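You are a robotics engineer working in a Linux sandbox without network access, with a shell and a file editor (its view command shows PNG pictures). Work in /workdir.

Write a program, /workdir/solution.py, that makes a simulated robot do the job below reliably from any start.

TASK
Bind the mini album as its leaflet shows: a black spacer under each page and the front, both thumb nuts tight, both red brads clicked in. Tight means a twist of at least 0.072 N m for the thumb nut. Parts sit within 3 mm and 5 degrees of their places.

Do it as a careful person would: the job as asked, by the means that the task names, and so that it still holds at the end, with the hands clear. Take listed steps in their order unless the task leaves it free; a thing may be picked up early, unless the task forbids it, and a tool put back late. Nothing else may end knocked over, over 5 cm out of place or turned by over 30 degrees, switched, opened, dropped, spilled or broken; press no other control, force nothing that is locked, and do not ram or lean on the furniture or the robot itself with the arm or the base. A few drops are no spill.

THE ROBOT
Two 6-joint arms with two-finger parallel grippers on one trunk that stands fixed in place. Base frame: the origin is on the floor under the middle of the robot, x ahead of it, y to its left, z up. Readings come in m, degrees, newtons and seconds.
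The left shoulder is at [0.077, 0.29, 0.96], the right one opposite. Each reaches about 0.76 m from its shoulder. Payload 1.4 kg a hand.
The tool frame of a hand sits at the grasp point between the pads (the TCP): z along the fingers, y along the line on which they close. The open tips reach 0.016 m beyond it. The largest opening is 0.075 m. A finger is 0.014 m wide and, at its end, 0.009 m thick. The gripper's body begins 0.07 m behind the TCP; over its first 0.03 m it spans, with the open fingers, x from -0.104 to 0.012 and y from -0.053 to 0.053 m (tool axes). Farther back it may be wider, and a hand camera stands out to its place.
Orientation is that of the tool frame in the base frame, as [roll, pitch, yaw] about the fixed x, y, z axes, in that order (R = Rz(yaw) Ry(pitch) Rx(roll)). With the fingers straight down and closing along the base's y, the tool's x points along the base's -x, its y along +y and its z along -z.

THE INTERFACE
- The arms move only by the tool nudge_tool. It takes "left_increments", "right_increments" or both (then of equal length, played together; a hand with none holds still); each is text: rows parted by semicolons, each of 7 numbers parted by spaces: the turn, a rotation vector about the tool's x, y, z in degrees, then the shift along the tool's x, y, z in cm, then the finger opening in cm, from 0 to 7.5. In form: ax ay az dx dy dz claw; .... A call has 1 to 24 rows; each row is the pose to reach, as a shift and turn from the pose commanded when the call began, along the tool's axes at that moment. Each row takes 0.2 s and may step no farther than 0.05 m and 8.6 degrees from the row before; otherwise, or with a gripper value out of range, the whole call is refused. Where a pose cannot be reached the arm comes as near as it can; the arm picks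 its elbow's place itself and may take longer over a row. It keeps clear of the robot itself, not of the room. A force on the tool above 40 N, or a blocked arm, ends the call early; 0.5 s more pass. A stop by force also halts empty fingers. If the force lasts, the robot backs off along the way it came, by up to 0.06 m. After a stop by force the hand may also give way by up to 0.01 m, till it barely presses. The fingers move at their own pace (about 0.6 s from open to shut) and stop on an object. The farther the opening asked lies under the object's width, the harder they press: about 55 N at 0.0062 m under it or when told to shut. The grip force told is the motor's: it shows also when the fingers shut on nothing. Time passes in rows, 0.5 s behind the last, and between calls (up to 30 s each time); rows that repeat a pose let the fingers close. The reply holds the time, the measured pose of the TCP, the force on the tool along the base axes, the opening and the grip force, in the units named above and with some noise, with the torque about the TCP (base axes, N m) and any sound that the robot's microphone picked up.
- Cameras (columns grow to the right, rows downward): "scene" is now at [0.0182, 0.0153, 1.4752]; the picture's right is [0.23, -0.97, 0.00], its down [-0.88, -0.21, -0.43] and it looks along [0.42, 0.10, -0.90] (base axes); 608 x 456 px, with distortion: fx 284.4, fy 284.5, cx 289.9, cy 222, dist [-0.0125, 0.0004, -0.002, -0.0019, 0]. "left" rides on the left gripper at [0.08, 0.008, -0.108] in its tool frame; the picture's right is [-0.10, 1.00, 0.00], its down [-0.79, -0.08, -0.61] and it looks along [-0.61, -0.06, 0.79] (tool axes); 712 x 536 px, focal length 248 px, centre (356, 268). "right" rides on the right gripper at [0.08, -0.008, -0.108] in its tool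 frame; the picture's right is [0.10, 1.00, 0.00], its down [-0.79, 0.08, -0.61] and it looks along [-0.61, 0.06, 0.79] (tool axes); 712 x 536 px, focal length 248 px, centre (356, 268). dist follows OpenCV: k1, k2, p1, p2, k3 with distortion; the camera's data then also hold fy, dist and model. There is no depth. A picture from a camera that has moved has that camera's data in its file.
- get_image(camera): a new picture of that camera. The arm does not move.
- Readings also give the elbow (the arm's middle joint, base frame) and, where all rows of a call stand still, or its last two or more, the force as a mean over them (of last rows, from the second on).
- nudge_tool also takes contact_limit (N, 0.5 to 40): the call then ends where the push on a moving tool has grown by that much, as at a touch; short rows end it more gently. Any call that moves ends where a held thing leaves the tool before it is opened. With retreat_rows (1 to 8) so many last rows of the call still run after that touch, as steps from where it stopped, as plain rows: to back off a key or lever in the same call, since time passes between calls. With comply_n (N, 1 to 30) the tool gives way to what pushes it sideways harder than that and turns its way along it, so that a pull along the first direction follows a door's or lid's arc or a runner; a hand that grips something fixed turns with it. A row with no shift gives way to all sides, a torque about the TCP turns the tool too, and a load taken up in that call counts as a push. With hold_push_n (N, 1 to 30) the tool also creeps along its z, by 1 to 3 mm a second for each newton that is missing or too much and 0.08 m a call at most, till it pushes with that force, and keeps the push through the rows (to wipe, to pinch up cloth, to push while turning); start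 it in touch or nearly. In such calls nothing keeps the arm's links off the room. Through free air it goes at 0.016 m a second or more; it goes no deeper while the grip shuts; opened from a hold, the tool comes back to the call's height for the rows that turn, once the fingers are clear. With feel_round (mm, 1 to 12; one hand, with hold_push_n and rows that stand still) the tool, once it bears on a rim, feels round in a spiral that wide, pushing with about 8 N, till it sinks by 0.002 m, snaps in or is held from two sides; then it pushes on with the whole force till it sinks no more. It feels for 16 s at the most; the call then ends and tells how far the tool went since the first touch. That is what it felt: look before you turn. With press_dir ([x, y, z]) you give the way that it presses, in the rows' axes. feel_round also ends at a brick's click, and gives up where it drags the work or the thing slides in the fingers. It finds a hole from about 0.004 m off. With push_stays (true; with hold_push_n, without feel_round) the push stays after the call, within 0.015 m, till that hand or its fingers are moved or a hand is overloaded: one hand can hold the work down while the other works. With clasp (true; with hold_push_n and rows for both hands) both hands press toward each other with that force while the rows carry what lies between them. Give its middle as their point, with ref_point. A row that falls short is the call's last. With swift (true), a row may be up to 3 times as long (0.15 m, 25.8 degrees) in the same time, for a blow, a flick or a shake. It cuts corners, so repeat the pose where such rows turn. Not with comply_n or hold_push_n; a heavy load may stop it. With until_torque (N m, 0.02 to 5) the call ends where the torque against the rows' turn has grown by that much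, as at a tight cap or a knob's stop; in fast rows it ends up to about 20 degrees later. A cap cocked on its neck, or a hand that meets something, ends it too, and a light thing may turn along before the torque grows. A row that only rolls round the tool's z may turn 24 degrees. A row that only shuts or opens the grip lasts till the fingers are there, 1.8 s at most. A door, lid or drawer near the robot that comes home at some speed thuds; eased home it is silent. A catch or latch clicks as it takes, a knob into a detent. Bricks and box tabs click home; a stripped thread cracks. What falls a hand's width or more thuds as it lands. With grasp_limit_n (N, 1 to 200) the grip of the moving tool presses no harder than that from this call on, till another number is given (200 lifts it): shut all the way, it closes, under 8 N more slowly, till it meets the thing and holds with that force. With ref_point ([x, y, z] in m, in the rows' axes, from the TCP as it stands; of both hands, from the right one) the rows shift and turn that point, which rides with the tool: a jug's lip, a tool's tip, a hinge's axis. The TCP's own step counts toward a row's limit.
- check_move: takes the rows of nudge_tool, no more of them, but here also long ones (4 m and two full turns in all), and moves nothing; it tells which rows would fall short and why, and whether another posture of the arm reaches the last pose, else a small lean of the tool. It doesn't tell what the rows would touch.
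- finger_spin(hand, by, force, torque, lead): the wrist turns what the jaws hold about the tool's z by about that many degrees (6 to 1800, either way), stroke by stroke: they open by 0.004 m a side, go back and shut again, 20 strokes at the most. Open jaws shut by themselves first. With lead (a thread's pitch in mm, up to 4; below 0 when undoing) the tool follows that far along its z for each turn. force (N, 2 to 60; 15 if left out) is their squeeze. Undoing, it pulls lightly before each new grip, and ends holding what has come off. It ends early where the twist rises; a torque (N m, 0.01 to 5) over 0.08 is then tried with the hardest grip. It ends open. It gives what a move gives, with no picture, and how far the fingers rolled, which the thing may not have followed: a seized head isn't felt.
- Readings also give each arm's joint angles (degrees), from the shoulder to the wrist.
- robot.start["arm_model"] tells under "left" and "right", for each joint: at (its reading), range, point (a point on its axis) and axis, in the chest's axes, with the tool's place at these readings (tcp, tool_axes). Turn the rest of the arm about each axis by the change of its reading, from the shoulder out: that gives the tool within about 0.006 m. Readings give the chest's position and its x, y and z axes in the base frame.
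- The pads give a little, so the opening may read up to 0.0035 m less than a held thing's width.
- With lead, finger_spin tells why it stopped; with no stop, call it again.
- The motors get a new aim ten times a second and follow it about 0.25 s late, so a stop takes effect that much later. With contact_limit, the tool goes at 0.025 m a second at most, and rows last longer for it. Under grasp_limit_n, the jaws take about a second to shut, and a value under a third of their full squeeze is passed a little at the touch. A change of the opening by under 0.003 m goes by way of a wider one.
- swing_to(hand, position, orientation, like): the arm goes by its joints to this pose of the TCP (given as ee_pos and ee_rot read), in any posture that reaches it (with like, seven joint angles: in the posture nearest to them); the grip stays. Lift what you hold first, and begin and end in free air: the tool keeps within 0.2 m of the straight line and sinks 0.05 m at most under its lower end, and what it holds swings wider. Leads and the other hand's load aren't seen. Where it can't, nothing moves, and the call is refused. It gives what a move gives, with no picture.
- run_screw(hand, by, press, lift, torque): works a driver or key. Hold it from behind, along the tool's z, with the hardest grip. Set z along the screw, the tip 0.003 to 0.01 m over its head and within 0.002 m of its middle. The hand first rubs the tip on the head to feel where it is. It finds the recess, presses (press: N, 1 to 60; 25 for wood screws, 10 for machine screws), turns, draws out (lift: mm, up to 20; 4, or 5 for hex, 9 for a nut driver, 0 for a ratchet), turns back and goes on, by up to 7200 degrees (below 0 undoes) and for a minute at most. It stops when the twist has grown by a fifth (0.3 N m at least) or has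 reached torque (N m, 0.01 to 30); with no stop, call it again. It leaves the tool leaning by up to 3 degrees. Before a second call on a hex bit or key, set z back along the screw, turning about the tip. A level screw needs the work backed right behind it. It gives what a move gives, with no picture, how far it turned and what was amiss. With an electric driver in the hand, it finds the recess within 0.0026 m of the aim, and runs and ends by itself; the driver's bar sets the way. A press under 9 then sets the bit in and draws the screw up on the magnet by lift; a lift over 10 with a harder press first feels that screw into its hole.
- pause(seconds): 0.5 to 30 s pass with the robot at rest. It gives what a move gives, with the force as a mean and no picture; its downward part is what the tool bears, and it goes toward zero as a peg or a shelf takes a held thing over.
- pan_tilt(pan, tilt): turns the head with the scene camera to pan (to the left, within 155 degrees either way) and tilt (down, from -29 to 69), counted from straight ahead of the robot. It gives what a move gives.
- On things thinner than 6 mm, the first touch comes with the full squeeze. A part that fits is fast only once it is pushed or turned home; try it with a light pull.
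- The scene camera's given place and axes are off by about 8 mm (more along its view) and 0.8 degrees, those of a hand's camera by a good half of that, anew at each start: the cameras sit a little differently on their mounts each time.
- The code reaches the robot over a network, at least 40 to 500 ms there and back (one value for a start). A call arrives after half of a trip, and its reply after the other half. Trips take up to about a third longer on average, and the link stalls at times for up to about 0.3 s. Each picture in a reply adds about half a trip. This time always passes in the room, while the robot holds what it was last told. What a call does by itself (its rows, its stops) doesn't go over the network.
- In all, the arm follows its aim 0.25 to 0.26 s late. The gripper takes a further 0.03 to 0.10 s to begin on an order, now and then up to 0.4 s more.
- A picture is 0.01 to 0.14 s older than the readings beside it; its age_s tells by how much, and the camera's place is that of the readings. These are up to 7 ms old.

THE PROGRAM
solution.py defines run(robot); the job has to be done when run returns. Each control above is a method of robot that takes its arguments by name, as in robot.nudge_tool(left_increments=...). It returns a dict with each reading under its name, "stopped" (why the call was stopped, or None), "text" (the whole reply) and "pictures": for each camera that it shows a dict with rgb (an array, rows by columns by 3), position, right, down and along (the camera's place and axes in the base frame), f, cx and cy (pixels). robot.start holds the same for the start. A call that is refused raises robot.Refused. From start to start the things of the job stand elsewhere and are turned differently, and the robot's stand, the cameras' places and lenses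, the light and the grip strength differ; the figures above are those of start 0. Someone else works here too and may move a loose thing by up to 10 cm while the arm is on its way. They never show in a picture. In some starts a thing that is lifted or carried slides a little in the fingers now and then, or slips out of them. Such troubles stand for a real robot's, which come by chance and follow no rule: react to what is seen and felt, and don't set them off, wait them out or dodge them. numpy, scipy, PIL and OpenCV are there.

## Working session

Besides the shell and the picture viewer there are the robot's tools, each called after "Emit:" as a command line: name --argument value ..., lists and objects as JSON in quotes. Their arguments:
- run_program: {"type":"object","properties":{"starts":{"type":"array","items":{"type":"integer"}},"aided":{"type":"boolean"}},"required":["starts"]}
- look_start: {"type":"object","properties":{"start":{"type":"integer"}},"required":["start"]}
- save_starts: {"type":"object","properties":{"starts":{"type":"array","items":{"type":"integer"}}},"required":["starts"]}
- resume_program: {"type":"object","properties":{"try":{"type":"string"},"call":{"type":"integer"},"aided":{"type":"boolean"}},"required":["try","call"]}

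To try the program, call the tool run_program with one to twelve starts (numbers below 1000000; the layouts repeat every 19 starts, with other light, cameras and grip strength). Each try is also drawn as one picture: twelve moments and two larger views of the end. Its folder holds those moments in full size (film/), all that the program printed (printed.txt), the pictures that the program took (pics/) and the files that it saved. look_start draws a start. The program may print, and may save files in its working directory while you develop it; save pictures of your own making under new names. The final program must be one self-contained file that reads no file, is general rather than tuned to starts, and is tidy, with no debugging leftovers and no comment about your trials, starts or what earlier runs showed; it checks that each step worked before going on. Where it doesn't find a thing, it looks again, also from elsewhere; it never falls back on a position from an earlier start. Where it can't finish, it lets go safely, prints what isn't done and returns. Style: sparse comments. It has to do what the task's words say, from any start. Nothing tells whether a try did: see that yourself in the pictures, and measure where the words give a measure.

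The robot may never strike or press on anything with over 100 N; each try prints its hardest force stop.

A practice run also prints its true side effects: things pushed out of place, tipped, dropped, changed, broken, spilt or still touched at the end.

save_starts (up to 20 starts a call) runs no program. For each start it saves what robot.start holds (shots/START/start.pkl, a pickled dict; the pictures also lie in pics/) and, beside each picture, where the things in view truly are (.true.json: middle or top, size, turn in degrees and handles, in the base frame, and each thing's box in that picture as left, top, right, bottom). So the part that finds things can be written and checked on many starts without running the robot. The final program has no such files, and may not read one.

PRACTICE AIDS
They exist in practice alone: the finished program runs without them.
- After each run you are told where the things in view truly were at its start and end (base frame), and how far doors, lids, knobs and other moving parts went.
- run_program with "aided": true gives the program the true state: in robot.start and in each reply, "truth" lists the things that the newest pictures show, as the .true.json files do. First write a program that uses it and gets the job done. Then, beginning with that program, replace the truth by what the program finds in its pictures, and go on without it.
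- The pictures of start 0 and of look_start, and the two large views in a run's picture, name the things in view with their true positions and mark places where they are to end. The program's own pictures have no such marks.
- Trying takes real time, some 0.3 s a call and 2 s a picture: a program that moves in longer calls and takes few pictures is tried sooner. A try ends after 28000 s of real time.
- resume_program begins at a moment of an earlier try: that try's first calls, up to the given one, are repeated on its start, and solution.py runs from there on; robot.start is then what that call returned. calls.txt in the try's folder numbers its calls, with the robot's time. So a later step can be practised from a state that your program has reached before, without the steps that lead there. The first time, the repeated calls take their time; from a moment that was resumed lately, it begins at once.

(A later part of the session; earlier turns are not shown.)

```bash
cd /workdir; cat src/e_knobs.py src/z_debug.py x3.py
```

```text
    # ------------------------------------------------------------ nuts and brads

    def look_past(self, arm, knob):
        """A view that shows a knob on the album, with the arm's errors checked against the album."""
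        view = arm.look(self.table)
        hidden = view.hidden.copy()
        view.hide(knob.shapes, knob.T, 5)
        self.sight_album(arm, view)
        view.hidden = hidden
        return view

    def sight_knob(self, arm, knob, radius=0.0):
        """Refines a knob's place by one more view; a view tells its direction well and its distance poorly."""
        on_album = apart(knob.T, self.album) < 60 * MM
        view = self.look_past(arm, knob) if on_album else arm.look(self.table)
        if not on_album:
            view.hide(self.album_model(), self.album)
        if knob.name == 'brad' and radius and not on_album:
            tries = ((25, 12, 0), (25, 12, -10), (25, 12, 10), (120, 90, 0))
            block = self.recognise(view, block_model(len(self.left('brad'))), self.block, tries)
            if block is None:
                return False
            self.set_block(block, 2 * MM)
        elif radius:
            knob.T, _ = lock_on(view, knob.shapes, knob.T, sideways(radius))
        if on_album:
            guess, share = lock_on(view, knob.shapes, knob.T, sideways(6 * MM))
            found = fit(view, knob.shapes, guess, spread(2, .1, .3, .1), (3, 3, 2, 1.5))
        else:
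            found, share = gauge(view, knob.shapes, knob.T)
        if found.score < .5 or share < .35:
            return False
        ray = found.T[:3, 3] + (0, 0, 6 * MM) - view.camera[:3, 3]
        noise = np.outer(ray, ray) * (.018 if found.score > .8 else .04) ** 2 + np.eye(3) * (.3 * MM) ** 2
        doubt = knob.doubt + np.diag([1, 1, 0] if on_album else [.4, .4, .4]) ** 2 * MM ** 2
        gain = doubt @ inv(doubt + noise)
        knob.T, knob.doubt = moved(knob.T, gain @ (found.T - knob.T)[:3, 3]), doubt - gain @ doubt
        return True

    def take_knob(self, arm, knob, grip):
        self.use(arm)
        arm.claw = knob.opening
        knob.put(knob.T, 10 * MM, (.1 if knob.upright else 5) * MM)
        for height, radius in ((45, 28), (18, 0), (7, 0))[knob.upright:]:
            self.travel(arm, above(knob.T @ grip, height * MM))
            before = knob.T
            if not self.sight_knob(arm, knob, radius * MM):
                self.lose(knob)
                return False
            if apart(before, knob.T) > 30 * MM or arm.ease(knob.T @ grip, knob.opening) < 0:
                return False
        self.reach(arm, knob.T @ grip, 1.2 * MM, MM, MM)
        self.sight_knob(arm, knob)
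        if arm.miss(knob.T @ grip) > 1.6 * MM:
            self.reach(arm, knob.T @ grip, 1.2 * MM, MM, MM)
        return self.seize(arm, knob)

    def tow(self, arm, brad, other):
        """Draws the block nearer by the brad in the fingers, if the other one stands too far out."""
        bearing = arm.bearing(other.T)
        inward = -np.array([np.cos(bearing), np.sin(bearing), 0])
        hand = other.T @ grip_pose(3 * MM, bearing, 47 * DEG, other.clear)
        for shift in np.arange(0, 45, 5) * MM:
            if min(arm.ease(moved(hand, shift * inward + (0, 0, h)), other.opening) for h in (0, 55 * MM)) > 3:
                break
        if shift > 10 * MM:
            before = arm.tool()
            arm.play([before] * 4 + between(before, moved(before, shift * inward), 16), np.r_[1, 2, np.full(18, 3)])
            arm.relax()
            way = (arm.tool() - before)[:3, 3] * (1, 1, 0)
            self.block, brad.T, other.T = (moved(T, way) for T in (self.block, brad.T, other.T))

    def fetch(self, knob, place):
        """Picks a knob up so that it can be set on a place; gives the arm and the knob's pose there."""
        way = self.plan(knob, knob.T, [level(place[:3, 3], turn * DEG) for turn in (0, 30, -30)])
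        if way is None:
            way = self.plan(knob, moved(knob.T, (-20 * MM, 0, 0)), [level(place[:3, 3], 0)])
        if way is None:
            self.lose(knob)
            raise Trouble('the %s lies out of reach' % knob.name)
        _, arm, grip, goal = way
        try:
            if not self.take_knob(arm, knob, grip):
                return None
        except Trouble:
            if arm.held is None:
                self.lose(knob)
            raise
        if knob.name == 'brad' and len(self.left('brad')) > 1:
            other = self.left('brad')[1]
            self.tow(arm, knob, other)
            if apart(self.block @ pose((-BLOCK_X * MM, 0, 0)), other.T) > BLOCK_X * MM:
                self.block = self.block @ HALF_TURN
        self.lift(arm)
        return arm, goal

    def offset(self, arm, goal):
        return (arm.tool() @ arm.held - goal)[:3, 3]

    def check_knob(self, arm, knob):
        """As check; a knob that was taken up close by keeps the distance from the camera that the joints tell."""
        self.check(arm, knob)
        if knob.upright:
            link, then = arm.taken
            ray = (arm.held - arm.mount)[:3, 3] / norm((arm.held - arm.mount)[:3, 3])
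            arm.held = moved(arm.held, -ray * (ray @ (inv(then) @ arm.actual(link))[:3, 3]))
            arm.taken = link, arm.actual(link)

    def enter(self, arm, knob, goal, rim, depth):
        """Feels a knob onto its post or into its hole, till it is so far below the height where it would catch."""
        self.travel(arm, above(goal, rim + 10 * MM) @ inv(arm.held))
        self.check_knob(arm, knob)
        arm.go(above(goal, rim + 4 * MM) @ inv(arm.held), tries=1)
        self.check_knob(arm, knob)
        arm.clicked, sunk = False, 0.0
        ahead = (arm.tool() @ (-1, 0, 1, 0))[:3] * (1, 1, 0)
        for attempt, aside in enumerate((0, 0, 1.5, -1.5, 0, 2.5, -2.5, 0)):
            doubtful = sunk > .4 * depth
            contact = moved(above(goal, rim - max(sunk, 0)), aside * MM * ahead / norm(ahead) * (not doubtful))
            self.feel(arm, contact @ inv(arm.held), attempt, 2 * MM, 2.4, not doubtful)
            self.check_knob(arm, knob)
            off = self.offset(arm, goal)
            sunk = (rim - off[2]) * (norm(off[:2]) < 2.5 * MM)
            if arm.clicked or sunk > depth * (.45 if doubtful else 1):
                return
        raise Trouble('the %s does not find its way in' % knob.name)

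    def start_nut(self, nut):
        """Sets a nut on its post with the fingers upright; gives the arm, which still holds it."""
        label = self.album @ pose((.4 * nut.place[0], -7 * MM, self.height))
        nut.upright = bool(apart(nut.T, label) < 25 * MM)
        got = self.fetch(nut, label)
        if not got:
            return None
        arm, goal = got
        if not nut.upright or arm.width > nut.width - .4 * MM:
            self.travel(arm, above(goal, 12 * MM) @ inv(arm.held))
            self.check(arm, nut)
            arm.go(above(goal, 3 * MM) @ inv(arm.held), 1.5 * MM)
            self.check(arm, nut)
            arm.press(goal @ inv(arm.held), 1, 6)
            nut.put(level(np.r_[(arm.tool() @ arm.held)[:2, 3], label[2, 3]], 0), 2 * MM, .1 * MM)
            self.let_go(arm, nut)
            return None
        seat = self.album @ self.seat(nut)
        heading = yaw_of(inv(arm.held)) + np.pi
        goal = level(seat[:3, 3], arm.bearing(seat) + REACH - heading)
        self.enter(arm, nut, goal, self.album[2, 3] + POST * MM - seat[2, 3], 2.2 * MM)
        return arm

    def post(self, arm, seat, heading):
        """A nut's seat, turned to a heading that counts from the arm's bearing."""
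        return level(seat[:3, 3], arm.bearing(seat) + heading)

    def heading(self, arm, seat):
        return wrap(yaw_of(arm.tool()) + np.pi - arm.bearing(seat))

    def turn(self, arm, nut, seat, angle, rows, trim):
        """Turns the nut in the fingers clockwise, bearing lightly on it; tells by how much the wrist stays behind."""
        begin = self.heading(arm, seat)
        grip = inv(self.post(arm, seat, begin)) @ arm.tool()
        angle = min(angle, begin + REACH)
        speeds = np.r_[0, .4, .8, np.ones(rows - 5), .6, .2]
        path = [moved(self.post(arm, seat, begin - t * angle) @ grip, t * trim) for t in np.cumsum(speeds) / speeds.sum()]
        try:
            arm.play(path, 1.3, swift=True)
        finally:
            nut.turned += begin - self.heading(arm, seat)
        trim[:2] += .6 * (arm.tool() - path[-1])[:2, 3].clip(-3 * MM, 3 * MM)
        trim[:2] = trim[:2].clip(-4 * MM, 4 * MM)
        return self.heading(arm, seat) - begin + angle

    def tighten(self, arm, nut, seat):
        """A stroke in short steps with a firm grip; True as soon as the nut withstands the wrist."""
        arm.grip(0, 42)
        while self.heading(arm, seat) > 8 * DEG - REACH:
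            behind = self.turn(arm, nut, seat, 18 * DEG, 7, np.zeros(3))
            if behind > .7 * DEG and arm.reply[arm.side + '_wrist_torque'][2] > TIGHT:
                return True
        return False

    def turn_back(self, arm, nut, seat, trim):
        """Rolls the open fingers back round the nut, and tells how high it stands."""
        begin = self.heading(arm, seat)
        speeds = np.r_[.3, np.ones(10), .5, .15]
        heights = np.r_[np.full(10, 8), 7, 6, 5.5] * MM
        arm.play([moved(self.post(arm, seat, begin + t * (REACH - begin)) @ grip_pose(0, 0, 0, h), t * trim)
                  for t, h in zip(np.cumsum(speeds) / speeds.sum(), heights)], swift=True)
        height = self.nut_height(arm, nut, seat)
        target = self.post(arm, seat, REACH) @ grip_pose(0, 0, 0, 5.5 * MM)
        off = (arm.tool() - target)[:3, 3]
        trim -= .3 * off.clip(-3 * MM, 3 * MM)
        if norm(off[:2]) > 2 * MM or abs(off[2]) > 2.5 * MM:
            self.reach(arm, target, 2 * MM, 2.5 * MM, 2.5 * MM)
        return height

    def nut_height(self, arm, nut, seat):
        """How far a nut on its post stands over the front; None if it is not there."""
        view = self.look_past(arm, nut)
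        guess, share = lock_on(view, nut.shapes, seat, upward(-2 * MM, 11 * MM))
        found = fit(view, nut.shapes, guess, spread(.15, 1, .3, .1), (3, 2, 1.5))
        if share < .6:
            return None
        nut.T = above(seat, found.T[2, 3] - seat[2, 3])
        return nut.T[2, 3] - seat[2, 3]

    def screw_on(self, nut):
        seat = self.album @ self.seat(nut)
        forth, back = np.zeros((2, 3))
        if nut.arm is None:
            arm = nut.arm = self.start_nut(nut)
            if not arm:
                return False
            nut.T, nut.turned = above(seat, self.offset(arm, seat)[2]), 0.0
            arm.held = None
            self.turn(arm, nut, seat, 2 * REACH, 22, forth)
        else:
            arm = nut.arm
            self.use(arm)
            self.travel(arm, self.post(arm, seat, REACH) @ grip_pose(0, 0, 0, 25 * MM))
            self.nut_height(arm, nut, seat)
        for _ in range(18):
            arm.grip(nut.opening)
            if self.turn_back(arm, nut, seat, back) is None:
                nut.arm = None
                self.lose(nut)
                raise Trouble('the nut is not on its post')
            if nut.turned < THREAD - 2 * REACH - 30 * DEG:
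                arm.grip(0, 14)
                self.turn(arm, nut, seat, 2 * REACH, 20, forth)
            elif self.tighten(arm, nut, seat):
                self.let_go(arm, nut)
                height = self.nut_height(arm, nut, seat)
                return nut.turned > THREAD - 90 * DEG or height is not None and height < 2.5 * MM
        raise Trouble('the nut does not get tight')

    def click_in(self, brad):
        seat = self.album @ self.seat(brad)
        got = self.fetch(brad, seat)
        if not got:
            return False
        arm, goal = got
        self.enter(arm, brad, goal, PIN * MM, 1.5 * MM)
        brad.put(seat, .3 * MM, 2 * MM)
        for force in (3, 5, 8, 11):
            if not arm.clicked:
                arm.press(goal @ inv(arm.held), force)
        self.check(arm, brad)
        self.let_go(arm, brad)
        return arm.clicked

    # ------------------------------------------------------------ the whole

    def recover(self, part):
        """Puts back what is still in the fingers, and lifts the hands clear."""
        for arm in self.arms:
            if arm.held is not None and abs(arm.width - part.width) > 5 * MM:
                arm.held = None
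                self.lose(part)
            elif arm.held is not None and apart(part.T, self.album @ self.seat(part)) < 4 * MM:
                self.let_go(arm, part)
            elif arm.held is not None:
                arm.rise(self.album[2, 3] + 68 * MM)
                self.lay_down(arm, part, part.T)
            elif not arm.parked:
                arm.grip(part.opening)
            if not arm.parked:
                arm.rise(self.album[2, 3] + 80 * MM)

    def fit_part(self, part):
        step = dict(nut=self.screw_on, brad=self.click_in).get(part.name, self.bind)
        for _ in range(10):
            try:
                if part.T is None:
                    self.find(part)
                if part.T is not None and step(part):
                    return
            except Trouble as trouble:
                print(trouble)
                try:
                    self.recover(part)
                except Trouble as trouble:
                    print(trouble)
        raise Trouble('the %s is not fitted' % part.name)

    def work(self):
        self.find_album()
        for arm in reversed(self.arms):
            for _ in range(3):
                try:
                    if not arm.calibrated:
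                        self.calibrate(arm)
                except Trouble as trouble:
                    print(trouble)
            if not arm.calibrated:
                raise Trouble('the %s camera does not make out the album' % arm.side)
        while self.todo:
            part = self.todo[0]
            self.fit_part(part)
            part.seat = self.seat(part)
            self.height += part.thickness if isinstance(part, Sheet) else 0
            self.done.append(self.todo.pop(0))

    def withdraw(self):
        """Opens the fingers and takes the hands away."""
        for arm in self.arms:
            for _ in range(3):
                try:
                    if arm.held is not None:
                        self.let_go(arm, self.todo[0])
                    self.park(arm)
                except Trouble as trouble:
                    print(trouble)


def run(robot):
    job = Job(robot)
    try:
        job.work()
    except Trouble as trouble:
        print(trouble)
    job.withdraw()
    print('Not done: ' + ', '.join(part.name for part in job.todo) if job.todo else 'The album is bound.')


# ---- dev only
import pickle, traceback, time as _time
np.set_printoptions(suppress=True, linewidth=200, precision=2)
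_U = spread(1, 1, 1, 1)
_S = dict(n=0, job=None, depth=0, t=0)
_LOG = []
_F = open('trace.txt', 'w')


def _p(*a):
    print('%5.0f' % _S['t'], ' ' * _S['depth'], *a, flush=True, file=_F)


def _draw(view, items, sc=2, pad=25):
    im = cv2.resize(np.clip(view.rgb[..., ::-1] * 125, 0, 255).astype('u1'), None, fx=sc, fy=sc, interpolation=cv2.INTER_CUBIC); U = []
    for shapes, C, hidden in items:
        keep = view.hidden; view.hidden = hidden
        for s, p, n in outline(view, shapes, C):
            if len(p) < 3: continue
            u = view.pixels(apply(C, p)); o, w = trace(view, s, u, n, 2); U.append(u)
            for a, b, c in zip(u, o, w): cv2.circle(im, tuple(np.round(((a + .5) * sc - .5) * 4).astype(int)), 3, (0, 255, 0) if c > .3 and abs(b) < 1 else (0, 0, 255), -1, cv2.LINE_AA, 2)
        view.hidden = keep
    return im


def _flush():
    v = _S.get('view')
    if v is not None and v.fits:
        items = [(s, C, h) for sc, s, C, h in v.fits.values()]
        im = _draw(v, items)
        cv2.imwrite('o%03d.jpg' % v.num, im if v.dist is not None else im[::-1, ::-1][230:, 200:-200], [1, 85])
    _S['view'] = None


_init0 = View.__init__
def _init(self, picture, camera):
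    _init0(self, picture, camera); _flush(); _S['n'] += 1; self.num = _S['n']; self.fits = {}; _S['view'] = self
View.__init__ = _init
_fit0 = fit
def fit(view, shapes, start, sigma, reaches=(5, 4, 3, 2, 1.5)):
    f = _fit0(view, shapes, start, sigma, reaches)
    k = (shapes[0].colour, len(shapes))
    if reaches[-1] <= 1.5:
        if f.score >= view.fits.get(k, (0,))[0]: view.fits[k] = (f.score, shapes, inv(view.camera) @ f.T, view.hidden.copy())
        _LOG.append(('fit', view.num, k, view.camera, start, f))
        if _S.get('quiet') != view.num or 1: _S.setdefault('fits', []).append((view.num, k[0], round(f.score, 2), f.seen, twist(inv(start) @ f.T) / _U))
    return f
_look0 = Arm.look
def _look(self, table):
    v = _look0(self, table)
    _LOG.append(('look', v.num, self.side, v.picture if _KEEP else None, v.camera, self.tool(), self.mount, self.width, self.q, self.lag, self.read, self.held, table, _S['t']))
    return v
Arm.look = _look
_KEEP = False


def _fits():
    F = _S.pop('fits', [])
    best = {}
    for f in F: best.setdefault(f[:2], []).append(f)
    for k, L in best.items():
        b = max(L, key=lambda f: f[2]); _p('  o%03d' % b[0], *b[1:], '(%d fits)' % len(L) if len(L) > 1 else '')


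def _wrap(cls, name, after=None, before=None, nest=True):
    if not hasattr(cls, name): return
    f0 = getattr(cls, name)
    def f(self, *a, **k):
        if before: _fits(); _p(name, before(self, *a, **k))
        _S['depth'] += nest
        try: r = f0(self, *a, **k)
        except Trouble as e:
            _fits(); _p(name, 'TROUBLE', e); raise
        finally: _S['depth'] -= nest
        if after: _fits(); _p(name, '->', after(self, r, *a, **k))
        return r
    setattr(cls, name, f)


def _xyz(T): return 'None' if T is None else '%s yaw %.1f lean %.1f' % (np.round(T[:3, 3] * 1000, 1), yaw_of(T) / DEG, lean_of(T) / DEG)
_sense0 = Arm.sense
def _sense(self, reply):
    _sense0(self, reply); _S['t'] = reply['t']
    _LOG.append(('sense', self.side, self.q, self.read, reply[self.side + '_wrist_force'], reply[self.side + '_wrist_torque'], self.width, reply['t']))
    txt = reply['text']
    for line in txt.split('\n'):
        if line.strip() and not line.startswith(('t:', 'left_', 'right_', 'chest', 'head pan', 'arm_model')) and 'stops so far' not in line and 'joints allow' not in line and _S['calls']: _p('TEXT', line[:600])
    if reply['stopped']: _p('STOPPED', reply['stopped'])
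Arm.sense = _sense
_step0 = Arm.step
def _step(self, goal, pace, **k):
    q0, s0 = self.link(), self.slack
    r = _step0(self, goal, pace, **k)
    _LOG.append(('step', self.side, q0, goal, self.link(), s0))
    _S['steps'] = _S.get('steps', 0) + 1
    return r
Arm.step = _step
def _goafter(self, r, target, *a, **k):
    T = self.tool(); n = _S.pop('steps', 0)
    return '%s x%d off %s %s F %s w %.1f' % (np.round(target[:3, 3] * 1000), n, (T - target)[:3, 3] * 1000, turn_of(T @ inv(target)) / DEG, self.reply[self.side + '_wrist_force'], self.width * 1000)
_wrap(Arm, 'go', _goafter, nest=False)
def _playafter(self, r, path, forces=0, **k):
    T = self.tool(); target = path[-1]; A = _S['job'].album[:3, :3].T
    _S['yaw'] = yaw_of(T)
    return '%s off %s %s F %s M %s w %.1f f %.1f %s' % (r, A @ (T - target)[:3, 3] * 1000, A @ turn_of(T @ inv(target)) / DEG, self.reply[self.side + '_wrist_force'], self.reply[self.side + '_wrist_torque'], self.width * 1000, np.max(forces), k.get('until_torque', ''))
_wrap(Arm, 'play', _playafter, nest=False)
_wrap(Arm, 'feel', None, lambda s, top, sway, *a: 'sway %s' % np.round(abs(sway @ _S['job'].album[:3, :2]).sum(0) * 1000, 1), nest=False)
_wrap(Job, 'nut_height', lambda s, r, arm, nut, seat: '%s hand %s head %.0f' % (r and round(r * 1000, 2), apply(inv(seat) @ arm.tool(), (0, 0, TIP * MM)) * 1000, s.heading(arm, seat) / DEG), nest=False)
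_wrap(Job, 'turn', lambda s, r, arm, nut, seat, a, *b, **k: '%.2f a %.0f sum %.0f head %.1f g %s' % (r / DEG, a / DEG, nut.turned / DEG, s.heading(arm, seat) / DEG, arm.reply[arm.side + '_grip_force']), nest=False)
_wrap(Job, 'seated', lambda s, r, arm, sheet, goal: '%s %s' % (r, twist(inv(goal) @ sheet.T) / _U), nest=False)
_wrap(Job, 'find', lambda s, r, k: _xyz(k.T), lambda s, k: k.name)
_wrap(Arm, 'grip', lambda s, r, *a, **k: 'w %.1f f %s' % (s.width * 1000, s.reply[s.side + '_grip_force']), nest=False)
_learn0 = Arm.learn
def _learn(self, view, found, known):
    rel = inv(view.camera) @ found.T; b = twist(inv(known) @ self.actual(view.link) @ self.mount @ rel) / _U
    _learn0(self, view, found, known); _fits()
    _p('learn', b, '->', twist(inv(known) @ view.camera @ rel) / _U)
Arm.learn = _learn
_wrap(Job, 'calibrate', lambda s, r, a: '%s J %s sag %s base %s tool %s' % (a.side, a.errors[:6] / DEG, a.errors[6:9] / DEG, a.errors[9:12] / MM, a.errors[12:18] / _U))
_wrap(Job, 'find_album', lambda s, r: _xyz(s.album) + '\n' + '\n'.join('      %s %s' % (h.name, _xyz(h.T)) for h in s.todo))
_wrap(Job, 'sight_knob', lambda s, r, arm, k, *a: '%s %s sd %s' % (r, _xyz(k.T), np.sqrt(np.diag(k.doubt)) * 1000), nest=False)
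_wrap(Job, 'sight_fellow', lambda s, r, a, b, k: _xyz(k.T))
_wrap(Job, 'tow', lambda s, r, a, b, k: _xyz(k.T))
_wrap(Job, 'scout', lambda s, r, k: _xyz(k.T))
_wrap(Job, 'recover', lambda s, r, k: _xyz(k.T), lambda s, k: k.name)
_wrap(Job, 'plan', lambda s, r, sheet, *a: r and '%s cost %.0f %s grip %s tilt %.0f' % (sheet.name, r[0], r[1].side, np.round(r[2][:3, 3] * 1000), np.degrees(np.arcsin(r[2][2, 0])) * -1), nest=False)
_wrap(Job, 'sight', lambda s, r, arm, sheet, *a: '%s %s' % (r, _xyz(sheet.T)), nest=False)
_wrap(Job, 'check', lambda s, r, arm, part: (s.hole_offsets(arm, part) / MM).ravel() if isinstance(part, Sheet) else twist(inv(s.album @ s.seat(part)) @ arm.tool() @ arm.held) / _U, nest=False)
_wrap(Job, 'check_knob', lambda s, r, arm, part: twist(inv(s.album @ s.seat(part)) @ arm.tool() @ arm.held) / _U, nest=False)
_wrap(Job, 'take', lambda s, r, *a: r)
_wrap(Job, 'gaps', lambda s, r, *a: r if r is None else r / MM, nest=False)
_wrap(Job, 'pat', None, lambda s, a, *r: r)
for _n in ('bind', 'screw_on', 'click_in'): _wrap(Job, _n, None, lambda s, part: '==== %s call %d' % (part.name, _S['calls']))
def _truth(things):
    A = inv(level((.377, -.026, .76), -45 * DEG)); out = []
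    for t in things['things'] if isinstance(things, dict) else things:
        p = apply(A, t['centre']) * 1000
        if norm(p[:2]) < 70 and t['name'] in _S.get('watch', ('thumb nut', 'berry brad', 'album back', 'album front')):
            out.append('%s %s y%.0f t%.0f' % (t['name'].split()[1], np.round(p, 1), t['yaw'], t['tilt']))
    if out: _p('TRUE', ' | '.join(out))
_lock0 = lock_on
def lock_on(view, shapes, T, shifts):
    r = _lock0(view, shapes, T, shifts); _p('  lock', (r[0] - T)[:3, 3] * 1000, round(r[1], 2)); return r
class _Cap(Exception): pass
class _Proxy:
    def __init__(s, r): s.r = r; s.start = r.start; s.Refused = r.Refused
    def __getattr__(s, n):
        def f(**k):
            _S['calls'] += 1
            if _S['t'] > _S.get('cap', 1e9): raise _Cap('cap')
            r = getattr(s.r, n)(**k)
            if n == 'get_image' and 'truth' in r: _truth(r['truth'])
            return r
        return f
_S['calls'] = 0
_run0 = run
_Job0 = Job.__init__
def _Job(self, robot):
    _Job0(self, robot); _S['job'] = self
    if '_patch' in globals(): _patch(self, robot.start)
Job.__init__ = _Job
def run(robot):
    try: _run0(_Proxy(robot))
    except _Cap: print('cap; left', len(_S['job'].todo))
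    except Exception: _fits(); print(traceback.format_exc()[-400:]); _p(traceback.format_exc())
    _flush(); pickle.dump([tuple(tuple(x) if isinstance(x, Fit) else x for x in l) for l in _LOG], open('log.pkl', 'wb'))

def _patch(job, start):
    _S['cap'] = 1500
```

```bash
cd /workdir; cat src/b_vision.py
```

```text
# ---------------------------------------------------------------- the parts (mm; z = 0 is the top face)

COLOURS = dict(
    table=(1, 1, 1), blue=(.63, 1, 1.25), green=(.28, .6, .51), red=(1.25, .32, .28), cream=(1.65, 1.53, 1.31),
    black=(.26, .245, .275), label=(1.5, 1.5, 1.42), kraft=(1.25, .98, .62), walnut=(.88, .66, .51),
    pine=(1.15, .9, .64), brass=(.95, .72, .27), photo=(1.05, 1.13, 1.05), hole=(.15, .14, .13))

# A convex solid or flat mark. Its outline is sought where `colour` ends (side 1) or where `around` ends (side -1).
Shape = namedtuple('Shape', 'points colour side around weight')


def shape(points, colour, side=1, around=None, weight=1.0):
    return Shape(np.asarray(points, float) * MM, colour, side, around, weight)


def placed(shapes, T, weight=1.0):
    return [s._replace(points=apply(T, s.points), weight=s.weight * weight) for s in shapes]


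def box(x0, x1, y0, y1, z0, z1, bevel=0.0):
    flat = [(x, y) for x in (x0, x1) for y in (y0 + bevel, y1 - bevel)]
    flat += [(x, y) for x in (x0 + bevel, x1 - bevel) for y in (y0, y1)] if bevel else []
    return [(x, y, z) for x, y in flat for z in {z0, z1}]


def lathe(x, y, profile):
    angles = np.arange(24) * np.pi / 12
    return [(x + r * np.cos(a), y + r * np.sin(a), z) for r, z in profile for a in angles]


HALF_LENGTH, HALF_WIDTH, HOLE_X, HOLE_Y = 62.45, 29.0, 40.0, 20.5
BRAD_X, BRAD_Y = 49.0, -13.0
CARD, STRIP, COVER, PANEL = 2.0, 4.0, 3.0, 3.7
POST, HOLDER_DEPTH = 39.3, 14.3
BLOCK, BLOCK_X, PIN = 10.0, 25.0, 6.0
TIP = 16.0


def holes(x, y, radius, around):
    return [shape(lathe(s * x, y, [(radius, 0)]), 'hole', -1, around, 2.0) for s in (-1, 1)]


def plate(half_length, half_width, thickness, colour):
    """The whole plate and its top face, since the edges of both show."""
    return [shape(box(-half_length, half_length, -half_width, half_width, z, 0), colour) for z in (-thickness, 0)]


def panel(colour):
    return shape(box(-33.85, 33.85, -24.9, 8.95, 0, PANEL), 'photo', -1, colour, 0.5)


def page_model(colour):
    return [*plate(HALF_LENGTH, HALF_WIDTH, CARD, colour), *holes(HOLE_X, HOLE_Y, 3, colour), panel(colour)]


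def front_model():
    return [*plate(HALF_LENGTH, 28.85, COVER, 'black'),
            shape(box(-HALF_LENGTH, HALF_LENGTH, 11.3, 28.85, 0, 0), 'green'),
            shape(box(-35.2, 35.2, -23.25, 5.05, 0, 0, 2.7), 'label'),
            *holes(HOLE_X, 20.4, 2.95, 'green'), *holes(BRAD_X, BRAD_Y, 2.2, 'black')]


def spacer_model():
    return [*plate(62.2, 7.9, STRIP, 'black'), *holes(HOLE_X, 0, 3, 'black')]


def posts(foot):
    profile = [(2.25, foot), (2.5, POST - 1.6), (1.2, POST)]
    return [shape(lathe(s * HOLE_X, HOLE_Y, profile), 'brass', weight=2.0) for s in (-1, 1)]


def back_model():
    layers = ((1.8, -3.05), (.55, -3.6), (0, -4.85), (0, 1.3 - HOLDER_DEPTH), (1.3, -HOLDER_DEPTH))
    holder = [p for i, z in layers for p in box(i - 77.5, 77.5 - i, i - 44, 44 - i, z, z, 1.4 - .6 * i)]
    return [shape(holder, 'walnut'),
            shape(box(-HALF_LENGTH, HALF_LENGTH, -HALF_WIDTH, HALF_WIDTH, 0, 0), 'kraft'), panel('kraft')]


def nut_model():
    return [shape(lathe(0, 0, [(9, 0), (9, 10.8), (5.4, 13.3)]), 'brass')]


def brad_model():
    return [shape(lathe(0, 0, [(7.2, 0), (7.2, 8.1), (4.7, 9.9)]), 'red')]


def block_model(brads):
    pegs = [s for x in (-BLOCK_X, BLOCK_X)[:brads] for s in placed(brad_model(), pose((x * MM, 0, 0)))]
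    return plate(40, 15, BLOCK, 'pine') + pegs


def gripper_model(width):
    """Fingers and body in the tool frame; only the fingertips are true enough to measure by."""
    tip = box(-5.9, 5.9, 0, 2.65, TIP, TIP) + box(-27.2, 6.2, 0, 7.2, -11, -11)
    root = box(-26, 7, 0, 8, -9, -9) + box(-55, -55, 0, 20, -60, -47) + box(2, 12, 0, 27, -68, -58) + [(2, 31, -50)]
    fingers = [shape((np.array(part) + (0, width / 2 / MM + .2, 0)) * (1, s, 1), 'black', side)
               for part, side in ((tip, 1), (root, 0)) for s in (-1, 1)]
    return fingers + [shape(box(-104, 14, -53, 53, -100, -70), 'black', 0)]


# ---------------------------------------------------------------- pictures

def tone(rgb):
    """Brightness and two hues, scaled so that a distance of 1 is a usual scatter of one material."""
    g = np.log(np.asarray(rgb, np.float32) + .15)
    hue = g[..., ::2] - g[..., 1:2]
    hue /= np.sqrt(1 + (hue ** 2).sum(-1, keepdims=True) / .36)
    return np.concatenate([g.mean(-1, keepdims=True) / .3, hue / .11], -1)


TONES = {name: tone(rgb) for name, rgb in COLOURS.items()}


def fill_hull(mask, pixels, grow=0):
    hull = cv2.convexHull(np.round(np.clip(pixels, -2000, 2000) * 8).astype(np.int32))
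    cv2.fillConvexPoly(mask, hull, 1, shift=3)
    if grow:
        cv2.polylines(mask, [hull], True, 1, 2 * grow, shift=3)


def camera_of(picture):
    axes = np.array([picture['right'], picture['down'], picture['along']], float).T
    return pose(picture['position'], Rotation.from_matrix(axes).as_rotvec())


class View:
    """A picture with its camera's pose, in colours relative to the grey of the table."""

    def __init__(self, picture, camera):
        self.picture = picture
        self.raw = np.asarray(picture['rgb'], np.float32)
        self.camera, self.link = camera, None
        self.f = np.array([picture['f'], picture.get('fy', picture['f'])])
        self.centre = np.array([picture['cx'], picture['cy']], float)
        self.dist = picture.get('dist')
        self.hidden = np.zeros(self.raw.shape[:2], np.uint8)
        self.grey = np.full(3, 120, np.float32)
        self.rgb = self.raw / self.grey

    def pixels(self, points):
        """Pixels of points given in the camera's frame."""
        q = points[..., :2] / np.maximum(points[..., 2:], 1e-3)
        if self.dist is not None:
            k1, k2, p1, p2, k3 = self.dist
            x, y = np.moveaxis(np.clip(q, -2.5, 2.5), -1, 0)
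            r = x * x + y * y
            q = np.stack([x * k + 2 * p1 * x * y + p2 * (r + 2 * x * x),
                          y * k + 2 * p2 * x * y + p1 * (r + 2 * y * y)], -1)
        return q * self.f + self.centre

    def project(self, points):
        return self.pixels(apply(inv(self.camera), points))

    def sample(self, pixels):
        """Colours at a grid of pixels, and whether they can be seen."""
        u = np.asarray(pixels, np.float32)
        rgb = cv2.remap(self.rgb, u, None, cv2.INTER_CUBIC, borderMode=cv2.BORDER_REPLICATE)
        return np.maximum(rgb, 0), cv2.remap(self.hidden, u, None, cv2.INTER_NEAREST, borderValue=1) == 0

    def hide(self, shapes, T, grow=2):
        for s in shapes:
            fill_hull(self.hidden, self.project(apply(T, s.points)), grow)

    def plan(self, centre, radius, step):
        """The level plane through centre as seen from above: colours, visibility and points."""
        ticks = np.arange(-int(radius / step), int(radius / step) + 1) * step
        x, y = np.meshgrid(ticks, ticks)
        points = np.dstack([x, y, 0 * x]) + centre
        return (*self.sample(self.project(points)), points)

    def balance(self, centre, radius, usual=None):
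        """Takes the commonest grey round a place for the table's; not one far from the usual, if that is known."""
        self.grey = self.grey if usual is None else usual
        self.rgb = self.raw / self.grey
        rgb, seen, _ = self.plan(centre, radius, radius / 50)
        rgb = rgb[seen]
        t = tone(rgb)
        least, most = (.45, 9) if usual is None else (.6, 1.35)
        grey = (abs(t[:, 1:]).max(1) < 2.2) & (rgb.mean(1) > least) & (rgb.mean(1) < most)
        if grey.sum() > 100:
            rgb, t = rgb[grey], t[grey] * (1.5, 2.5, 2.5)
            seeds = t[::max(len(t) // 150, 1)]
            near = ((t[None] - seeds[:, None]) ** 2).sum(-1) < 1
            self.grey = self.grey * np.median(rgb[near[near.sum(1).argmax()]], axis=0)
            self.rgb = self.raw / self.grey
        return self


# ---------------------------------------------------------------- finding and measuring

Fit = namedtuple('Fit', 'T info score seen')


def outline(view, shapes, T):
    """Points on the visible outlines (in the model's frame), with their outward normals in the picture."""
    covered = view.hidden.copy()
    found = []
    for s in reversed(shapes):
        u = view.pixels(apply(T, s.points))
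        a = cv2.convexHull(u.astype(np.float32), returnPoints=False).ravel()
        if s.side and len(a) > 2:
            b = np.roll(a, -1)
            length = norm(u[b] - u[a], axis=1) + 1e-9
            ends = np.r_[0, np.cumsum(length)]
            at = np.linspace(0, ends[-1], int(np.clip(ends[-1] / 2.5, 14, 400)), endpoint=False)
            k = np.searchsorted(ends, at, 'right') - 1
            part = ((at - ends[k]) / length[k])[:, None]
            points = s.points[a[k]] * (1 - part) + s.points[b[k]] * part
            along = ((u[b] - u[a]) / length[:, None])[k]
            normals = along[:, ::-1] * (1, -1)
            normals *= np.sign((normals * (u[a[k]] - u.mean(0))).sum(1))[:, None] * s.side
            v = view.pixels(apply(T, points)).astype(np.float32)
            free = cv2.remap(covered, v[None], None, cv2.INTER_NEAREST, borderValue=1)[0] == 0
            found.append((s, points[free], normals[free]))
        fill_hull(covered, u, 1)
    return found


def trace(view, s, pixels, normals, reach):
    """How far along each normal the shape's edge lies, and how sure that is."""
    steps = np.arange(-reach - 2, reach + 2.1, .5)
    rgb, seen = view.sample(pixels[:, None] + steps[:, None] * normals[:, None])
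    rgb = uniform_filter1d(rgb, 3, axis=0, mode='nearest') if len(rgb) > 30 else rgb
    slope = norm(rgb[:, 5:-3] - rgb[:, 3:-5], axis=-1)
    inside, outside = tone(rgb[:, :-8]), tone(rgb[:, 8:])
    own = TONES[s.colour if s.side > 0 else s.around]
    own = (own + np.median(inside[:, :len(steps) // 2 - 4].reshape(-1, 3), axis=0)) / 2
    like = [1 / (1 + (((t - own) * (.7, 1, 1)) ** 2).sum(-1) / 3) for t in (inside, outside)]
    strength = np.minimum(slope / (rgb[:, 4:-4].mean(-1) + .2), .35) + .1 * slope
    score = strength * like[0] * np.clip(1 + 2 * (like[0] - like[1]), .1, 1.5)
    score *= np.exp(-(steps[4:-4] / reach) ** 2) * seen[:, :-8] * seen[:, 8:]
    peak = (slope[:, 1:-1] >= slope[:, :-2]) & (slope[:, 1:-1] >= slope[:, 2:])
    score = score[:, 1:-1] * peak
    row, k = np.arange(len(rgb)), score.argmax(1)
    a, b, c = slope[row, k], slope[row, k + 1], slope[row, k + 2]
    offset = steps[k + 5] + .25 * (a - c) / np.minimum(a - 2 * b + c, -1e-6)
    return offset, np.clip((score[row, k] - .03) / .15, 0, 1)


def fit(view, shapes, start, sigma, reaches=(5, 4, 3, 2, 1.5)):
    """Moves a model from `start` (give or take sigma, along its own axes) onto the edges in the picture."""
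    base = inv(view.camera) @ start
    x = np.zeros(6)
    info, score, seen = np.zeros((6, 6)), 0.0, 0
    for reach in reaches:
        T = base @ pose(x[:3], x[3:])
        rows = []
        for s, points, normals in outline(view, shapes, T):
            if len(points) > 2:
                u = view.pixels(apply(T, points))
                offset, sure = trace(view, s, u, normals, reach)
                rows.append(np.c_[points, normals, offset, sure, np.full(len(u), s.weight)])
        if not rows:
            break
        points, normals, offset, sure, weight = np.split(np.vstack(rows), [3, 5, 6, 7], axis=1)
        offset, sure, weight = offset.ravel(), sure.ravel(), weight.ravel()
        u = view.pixels(apply(T, points))
        J = np.stack([((view.pixels(apply(T @ pose(d[:3], d[3:]), points)) - u) * normals).sum(1)
                      for d in np.eye(6) * 1e-5], 1) / 1e-5
        step = np.zeros(6)
        for width in (1.5 * reach, reach, max(.7 * reach, 1.3), max(.5 * reach, 1.3)):
            miss = offset - J @ step
            w = sure * weight * np.maximum(1 - (miss / width) ** 2, 0) ** 2
            info = J.T @ (J * w[:, None])
            step = np.linalg.solve(info + np.diag(sigma ** -2.0), J.T @ (w * offset) - x / sigma ** 2)
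        x = twist(pose(x[:3], x[3:]) @ pose(step[:3], step[3:]))
        score, seen = np.average((sure > .3) & (abs(miss) < 1), weights=weight), len(u)
    return Fit(start @ pose(x[:3], x[3:]), info, score, seen)


def paint(shapes, yaw, step, n):
    """A model's top view, 2n + 1 cells wide: a mask for each of its colours, and one for what borders on them."""
    top = np.full((2 * n + 1, 2 * n + 1), -1)
    for k, s in enumerate(shapes):
        mask = np.zeros(top.shape, np.uint8)
        fill_hull(mask, apply(level((0, 0, 0), yaw), s.points)[:, :2] / step + n)
        top[mask > 0] = k
    names = sorted({s.colour for s in shapes if s.side > 0})
    masks = {name: np.isin(top, [k for k, s in enumerate(shapes) if s.colour == name]) for name in names}
    body = sum(masks.values()).astype(np.uint8)
    return masks, cv2.dilate(body, np.ones((5, 5), np.uint8)) - body


def search(view, shapes, centre, radius, yaws, count=1, step=2 * MM, apart=20 * MM):
    """Level poses near centre at which the model's top view matches the picture, best first."""
    size = max(norm(s.points[:, :2], axis=1).max() for s in shapes) + 6 * MM
    rgb, seen, points = view.plan(centre, radius + size, step)
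    tones = tone(rgb)
    likeness = {name: np.where(seen, 1 / (1 + (((tones - TONES[name]) * (.8, 1, 1)) ** 2).sum(-1) / 4) - .4, 0).astype(np.float32)
                for name in {s.colour for s in shapes if s.side > 0}}
    best, best_yaw = np.full(seen.shape, -9.0), np.zeros(seen.shape)
    for yaw in yaws:
        masks, rim = paint(shapes, yaw, step, int(size / step))
        whole = sum(np.sqrt(mask.sum()) for mask in masks.values())
        total = 0
        for name, mask in masks.items():
            kernel = mask / np.sqrt(max(mask.sum(), 1)) / whole - .4 * rim / rim.sum() * (name == shapes[0].colour)
            total = total + cv2.filter2D(likeness[name], -1, kernel.astype(np.float32), borderType=cv2.BORDER_CONSTANT)
        best_yaw[total > best] = yaw
        best = np.maximum(best, total)
    best[norm(points - centre, axis=-1) > radius] = -9
    found = []
    for _ in range(count):
        k = np.unravel_index(best.argmax(), best.shape)
        found.append((best[k], level(points[k], best_yaw[k])))
        best[norm(points - points[k], axis=-1) < apart] = -9
    return found


def agreement(view, shapes, T):
    """The share of its area in which the picture bears out a model's colour, for the worst of its colours."""
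    n = int(max(norm(s.points[:, :2], axis=1).max() for s in shapes) / MM) + 1
    shares = [1.0]
    for name, mask in paint(shapes, 0, MM, n)[0].items():
        y, x = np.nonzero(cv2.erode(mask.astype(np.uint8), np.ones((5, 5), np.uint8)))
        height = max(s.points[:, 2].max() for s in shapes if s.colour == name)
        rgb, seen = view.sample(view.project(apply(T, np.c_[(x - n) * MM, (y - n) * MM, 0 * x + .7 * height]))[None])
        shares.append(np.mean(norm((tone(rgb[seen]) - TONES[name]) * (.5, 1, 1), axis=-1) < 1.8) if seen.any() else 0)
    return min(shares)


def hue(rgb):
    rgb = np.asarray(rgb) + .04
    return np.log(rgb[..., ::2] / rgb[..., 1:2])


def lock_on(view, shapes, T, shifts):
    """The shifted pose at which a small coloured thing covers most of its hue, and the share that it covers."""
    points = apply(T, shapes[0].points)
    mask = np.zeros_like(view.hidden)
    fill_hull(mask, view.project(points))
    inside = np.argwhere(mask)[:, ::-1]
    if len(inside) < 12:
        return T, 0.0
    inside = inside[np.linspace(0, len(inside) - 1, min(len(inside), 400)).astype(int)]
    moves = view.project(points.mean(0) + shifts) - view.project(points.mean(0))
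    rgb, seen = view.sample(inside + moves[:, None])
    own = hue(COLOURS[shapes[0].colour])
    along, across = np.moveaxis(hue(rgb) @ np.c_[own, own[::-1] * (1, -1)] / (own @ own), -1, 0)
    like = np.clip((along - .4) / .3, 0, 1) * np.clip((.75 - abs(across)) / .3, 0, 1)
    k = ((like - .5) * seen).sum(1).argmax()
    return moved(T, shifts[k]), (like * seen)[k].sum() / max(seen[k].sum(), len(inside) / 4)


def sideways(radius):
    ticks = np.linspace(-radius, radius, 19)
    return np.array([(x, y, 0) for x in ticks for y in ticks])


def upward(least, most):
    return np.outer(np.arange(least, most, .25 * MM), (0, 0, 1))


def gauge(view, shapes, T):
    """Measures a small thing's direction, and its distance by its size; also gives the share that has its hue."""
    middle = apply(T, shapes[0].points).mean(0)
    along = middle - view.camera[:3, 3]
    right = np.cross(view.camera[:3, 1], along)
    axes = np.c_[right, np.cross(along, right), along]
    frame = pose(middle)
    frame[:3, :3] = axes / norm(axes, axis=0)
    guess, share = lock_on(view, shapes, T, sideways(6 * MM) @ frame[:3, :3].T)
    starts = [moved(frame, (guess - T)[:3, 3]) @ pose((0, 0, depth * MM)) for depth in (0, -9, 9)]
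    fits = [fit(view, placed(shapes, inv(frame) @ T), start, spread(2, 8, .2, .1), (3, 3, 2, 1.5, 1.5)) for start in starts]
    best = best_of(fits)
    place = np.mean([f.T[:3, 3] for f in fits if f.score > best.score - .06], axis=0)
    return best._replace(T=moved(T, place - middle)), share


def spot(view, shapes, centre, radius, count):
    """Places where a thing may lie, each with its merit."""
    size = np.ptp(shapes[0].points, axis=0)
    lift = shapes[0].points[:, 2].max() / 2
    yaws, step = (np.arange(0, 360, 9) * DEG, 3 * MM) if size[0] > 1.5 * size[1] else ([0], 2 * MM)
    places = []
    for score, T in search(view, shapes, centre + (0, 0, lift), radius, yaws, count, step, 34 * MM):
        found = fit(view, shapes, moved(T, (0, 0, -lift)), spread(5, 2, .3, 5), (5, 4, 3, 2, 1.5))
        places.append((score * found.score * (.15 + agreement(view, shapes, found.T)), found.T))
    return places


def measure(view, shapes, guess, radius=0.0, turn=12):
    """A fit from the guess, or from the best match within radius and so many degrees of it."""
    if radius:
        yaws = yaw_of(guess) + np.arange(-turn, turn + 1, 4) * DEG
        guess = search(view, shapes, guess[:3, 3], radius, yaws)[0][1]
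        guess = fit(view, shapes, guess, spread(6, 8, 3, 4), (12, 10, 8, 6, 4, 3)).T
    return fit(view, shapes, guess, spread(3, 3, 1.5, 2), (7, 5, 4, 3, 2, 1.5))


def settle(view, shapes, found):
    """Tries a fit again from close by, since it may have caught on an edge next to the right one."""
    for shift in np.vstack([np.diag([3.5, 3.5, 5]), -np.diag([3.5, 3.5, 5])])[[0, 3, 1, 4, 2, 5]] * MM:
        if .4 < found.score < .95:
            other = fit(view, shapes, found.T @ pose(shift), spread(3, 3, 1.5, 2), (4, 3, 2, 1.5))
            found = other if other.score > found.score + .03 and other.seen > .85 * found.seen else found
    return found


def best_of(fits):
    return max(fits, key=lambda f: f.score)
```

```bash
cd /workdir; ls runs | tail -14; for s in 19 20 21 22 23 24 25 26 27 28 29 30; do echo "--- $s"; grep "====\|TROUBLE" runs/017_start$s/trace.txt | awk '{ if ($0 ~ /====/) printf "%s:%s ", $4, $1; else if ($2=="bind"||$2=="screw_on"||$2=="click_in") {s=$0; sub(/.*TROUBLE/,"",s); printf "[!%s] ", s} } END{print ""}'; done
```

```text
016_start8
016_start9
017_start19
017_start20
017_start21
017_start22
017_start23
017_start24
017_start25
017_start26
017_start27
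017_start28
017_start29
017_start30
--- 19
spacer:73 blue:120 spacer:174 spacer:191 red:248 red:263 red:274 spacer:321 cream:386 spacer:460 green:532 green:561 spacer:607 front:649 nut:691 nut:736 nut:930 nut:964 [! the nut is not on its post] nut:1014 nut:1046 brad:1270 brad:1360 brad:1416 brad:1457 
--- 20
spacer:71 blue:119 spacer:177 red:228 spacer:275 cream:359 spacer:448 green:505 green:539 spacer:580 front:648 nut:684 nut:717 nut:897 nut:936 brad:1113 brad:1179 brad:1229 brad:1272 brad:1314 
--- 21
spacer:77 spacer:100 blue:153 blue:171 spacer:221 red:281 red:298 red:310 spacer:378 cream:441 spacer:499 spacer:517 spacer:530 green:582 green:619 spacer:683 front:736 front:755 nut:818 nut:832 nut:855 nut:904 nut:1110 nut:1118 nut:1141 nut:1178 brad:1380 brad:1439 
--- 22
spacer:72 blue:120 blue:136 spacer:180 spacer:196 spacer:206 spacer:217 red:265 red:280 spacer:328 cream:382 spacer:437 green:488 green:514 spacer:573 front:617 front:632 nut:672 nut:712 [! the nut does not find its way in] nut:802 nut:998 nut:1030 brad:1239 brad:1314 
--- 23
spacer:69 blue:117 blue:132 [! the right arm was stopped: stopped in row 15 (right hand): the held thing left the tool; the commanded pose is now the measured one] 
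--- 24
spacer:66 blue:113 spacer:160 spacer:181 spacer:189 red:231 red:252 red:261 spacer:355 cream:420 cream:436 spacer:489 spacer:506 spacer:514 green:574 green:602 green:620 spacer:663 front:702 [! the front does not go down the posts] front:920 nut:947 nut:970 nut:975 nut:1005 [! the nut does not find its way in] nut:1097 nut:1268 nut:1298 nut:1316 nut:1324 nut:1335 
--- 25
spacer:66 spacer:82 blue:126 spacer:185 red:240 spacer:293 spacer:307 cream:369 spacer:445 green:503 green:534 [! the green does not go down the posts] green:765 spacer:809 [! the spacer does not go down the posts] spacer:1041 front:1101 nut:1141 nut:1181 nut:1387 nut:1429 
--- 26
spacer:78 blue:144 blue:161 blue:174 spacer:241 red:303 spacer:371 spacer:393 spacer:412 cream:461 spacer:519 spacer:537 green:596 green:634 spacer:694 front:750 nut:807 nut:855 nut:1080 nut:1124 brad:1344 brad:1417 
--- 27
spacer:67 blue:118 spacer:169 red:229 spacer:289 spacer:305 cream:349 cream:362 spacer:407 spacer:423 spacer:432 green:472 green:504 spacer:587 front:632 front:668 nut:681 nut:709 nut:735 nut:913 nut:941 brad:1125 brad:1186 
--- 28
spacer:63 blue:117 spacer:167 red:215 spacer:265 cream:311 spacer:435 green:486 green:514 spacer:563 spacer:574 front:618 nut:670 nut:704 nut:722 nut:899 nut:919 nut:942 brad:1122 brad:1171 brad:1207 brad:1243 brad:1295 brad:1306 brad:1341 brad:1390 brad:1432 brad:1473 
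--- 29
spacer:79 blue:136 spacer:191 spacer:220 spacer:245 red:307 spacer:471 spacer:495 cream:558 spacer:615 green:681 green:716 spacer:780 spacer:795 front:844 front:902 front:920 front:939 front:958 front:976 nut:995 nut:1050 nut:1256 nut:1273 nut:1311 
--- 30
spacer:68 blue:117 spacer:181 red:234 spacer:289 cream:381 spacer:436 green:524 green:559 green:583 spacer:632 front:677 nut:725 nut:758 nut:954 nut:992 brad:1199 brad:1270 brad:1288 
```

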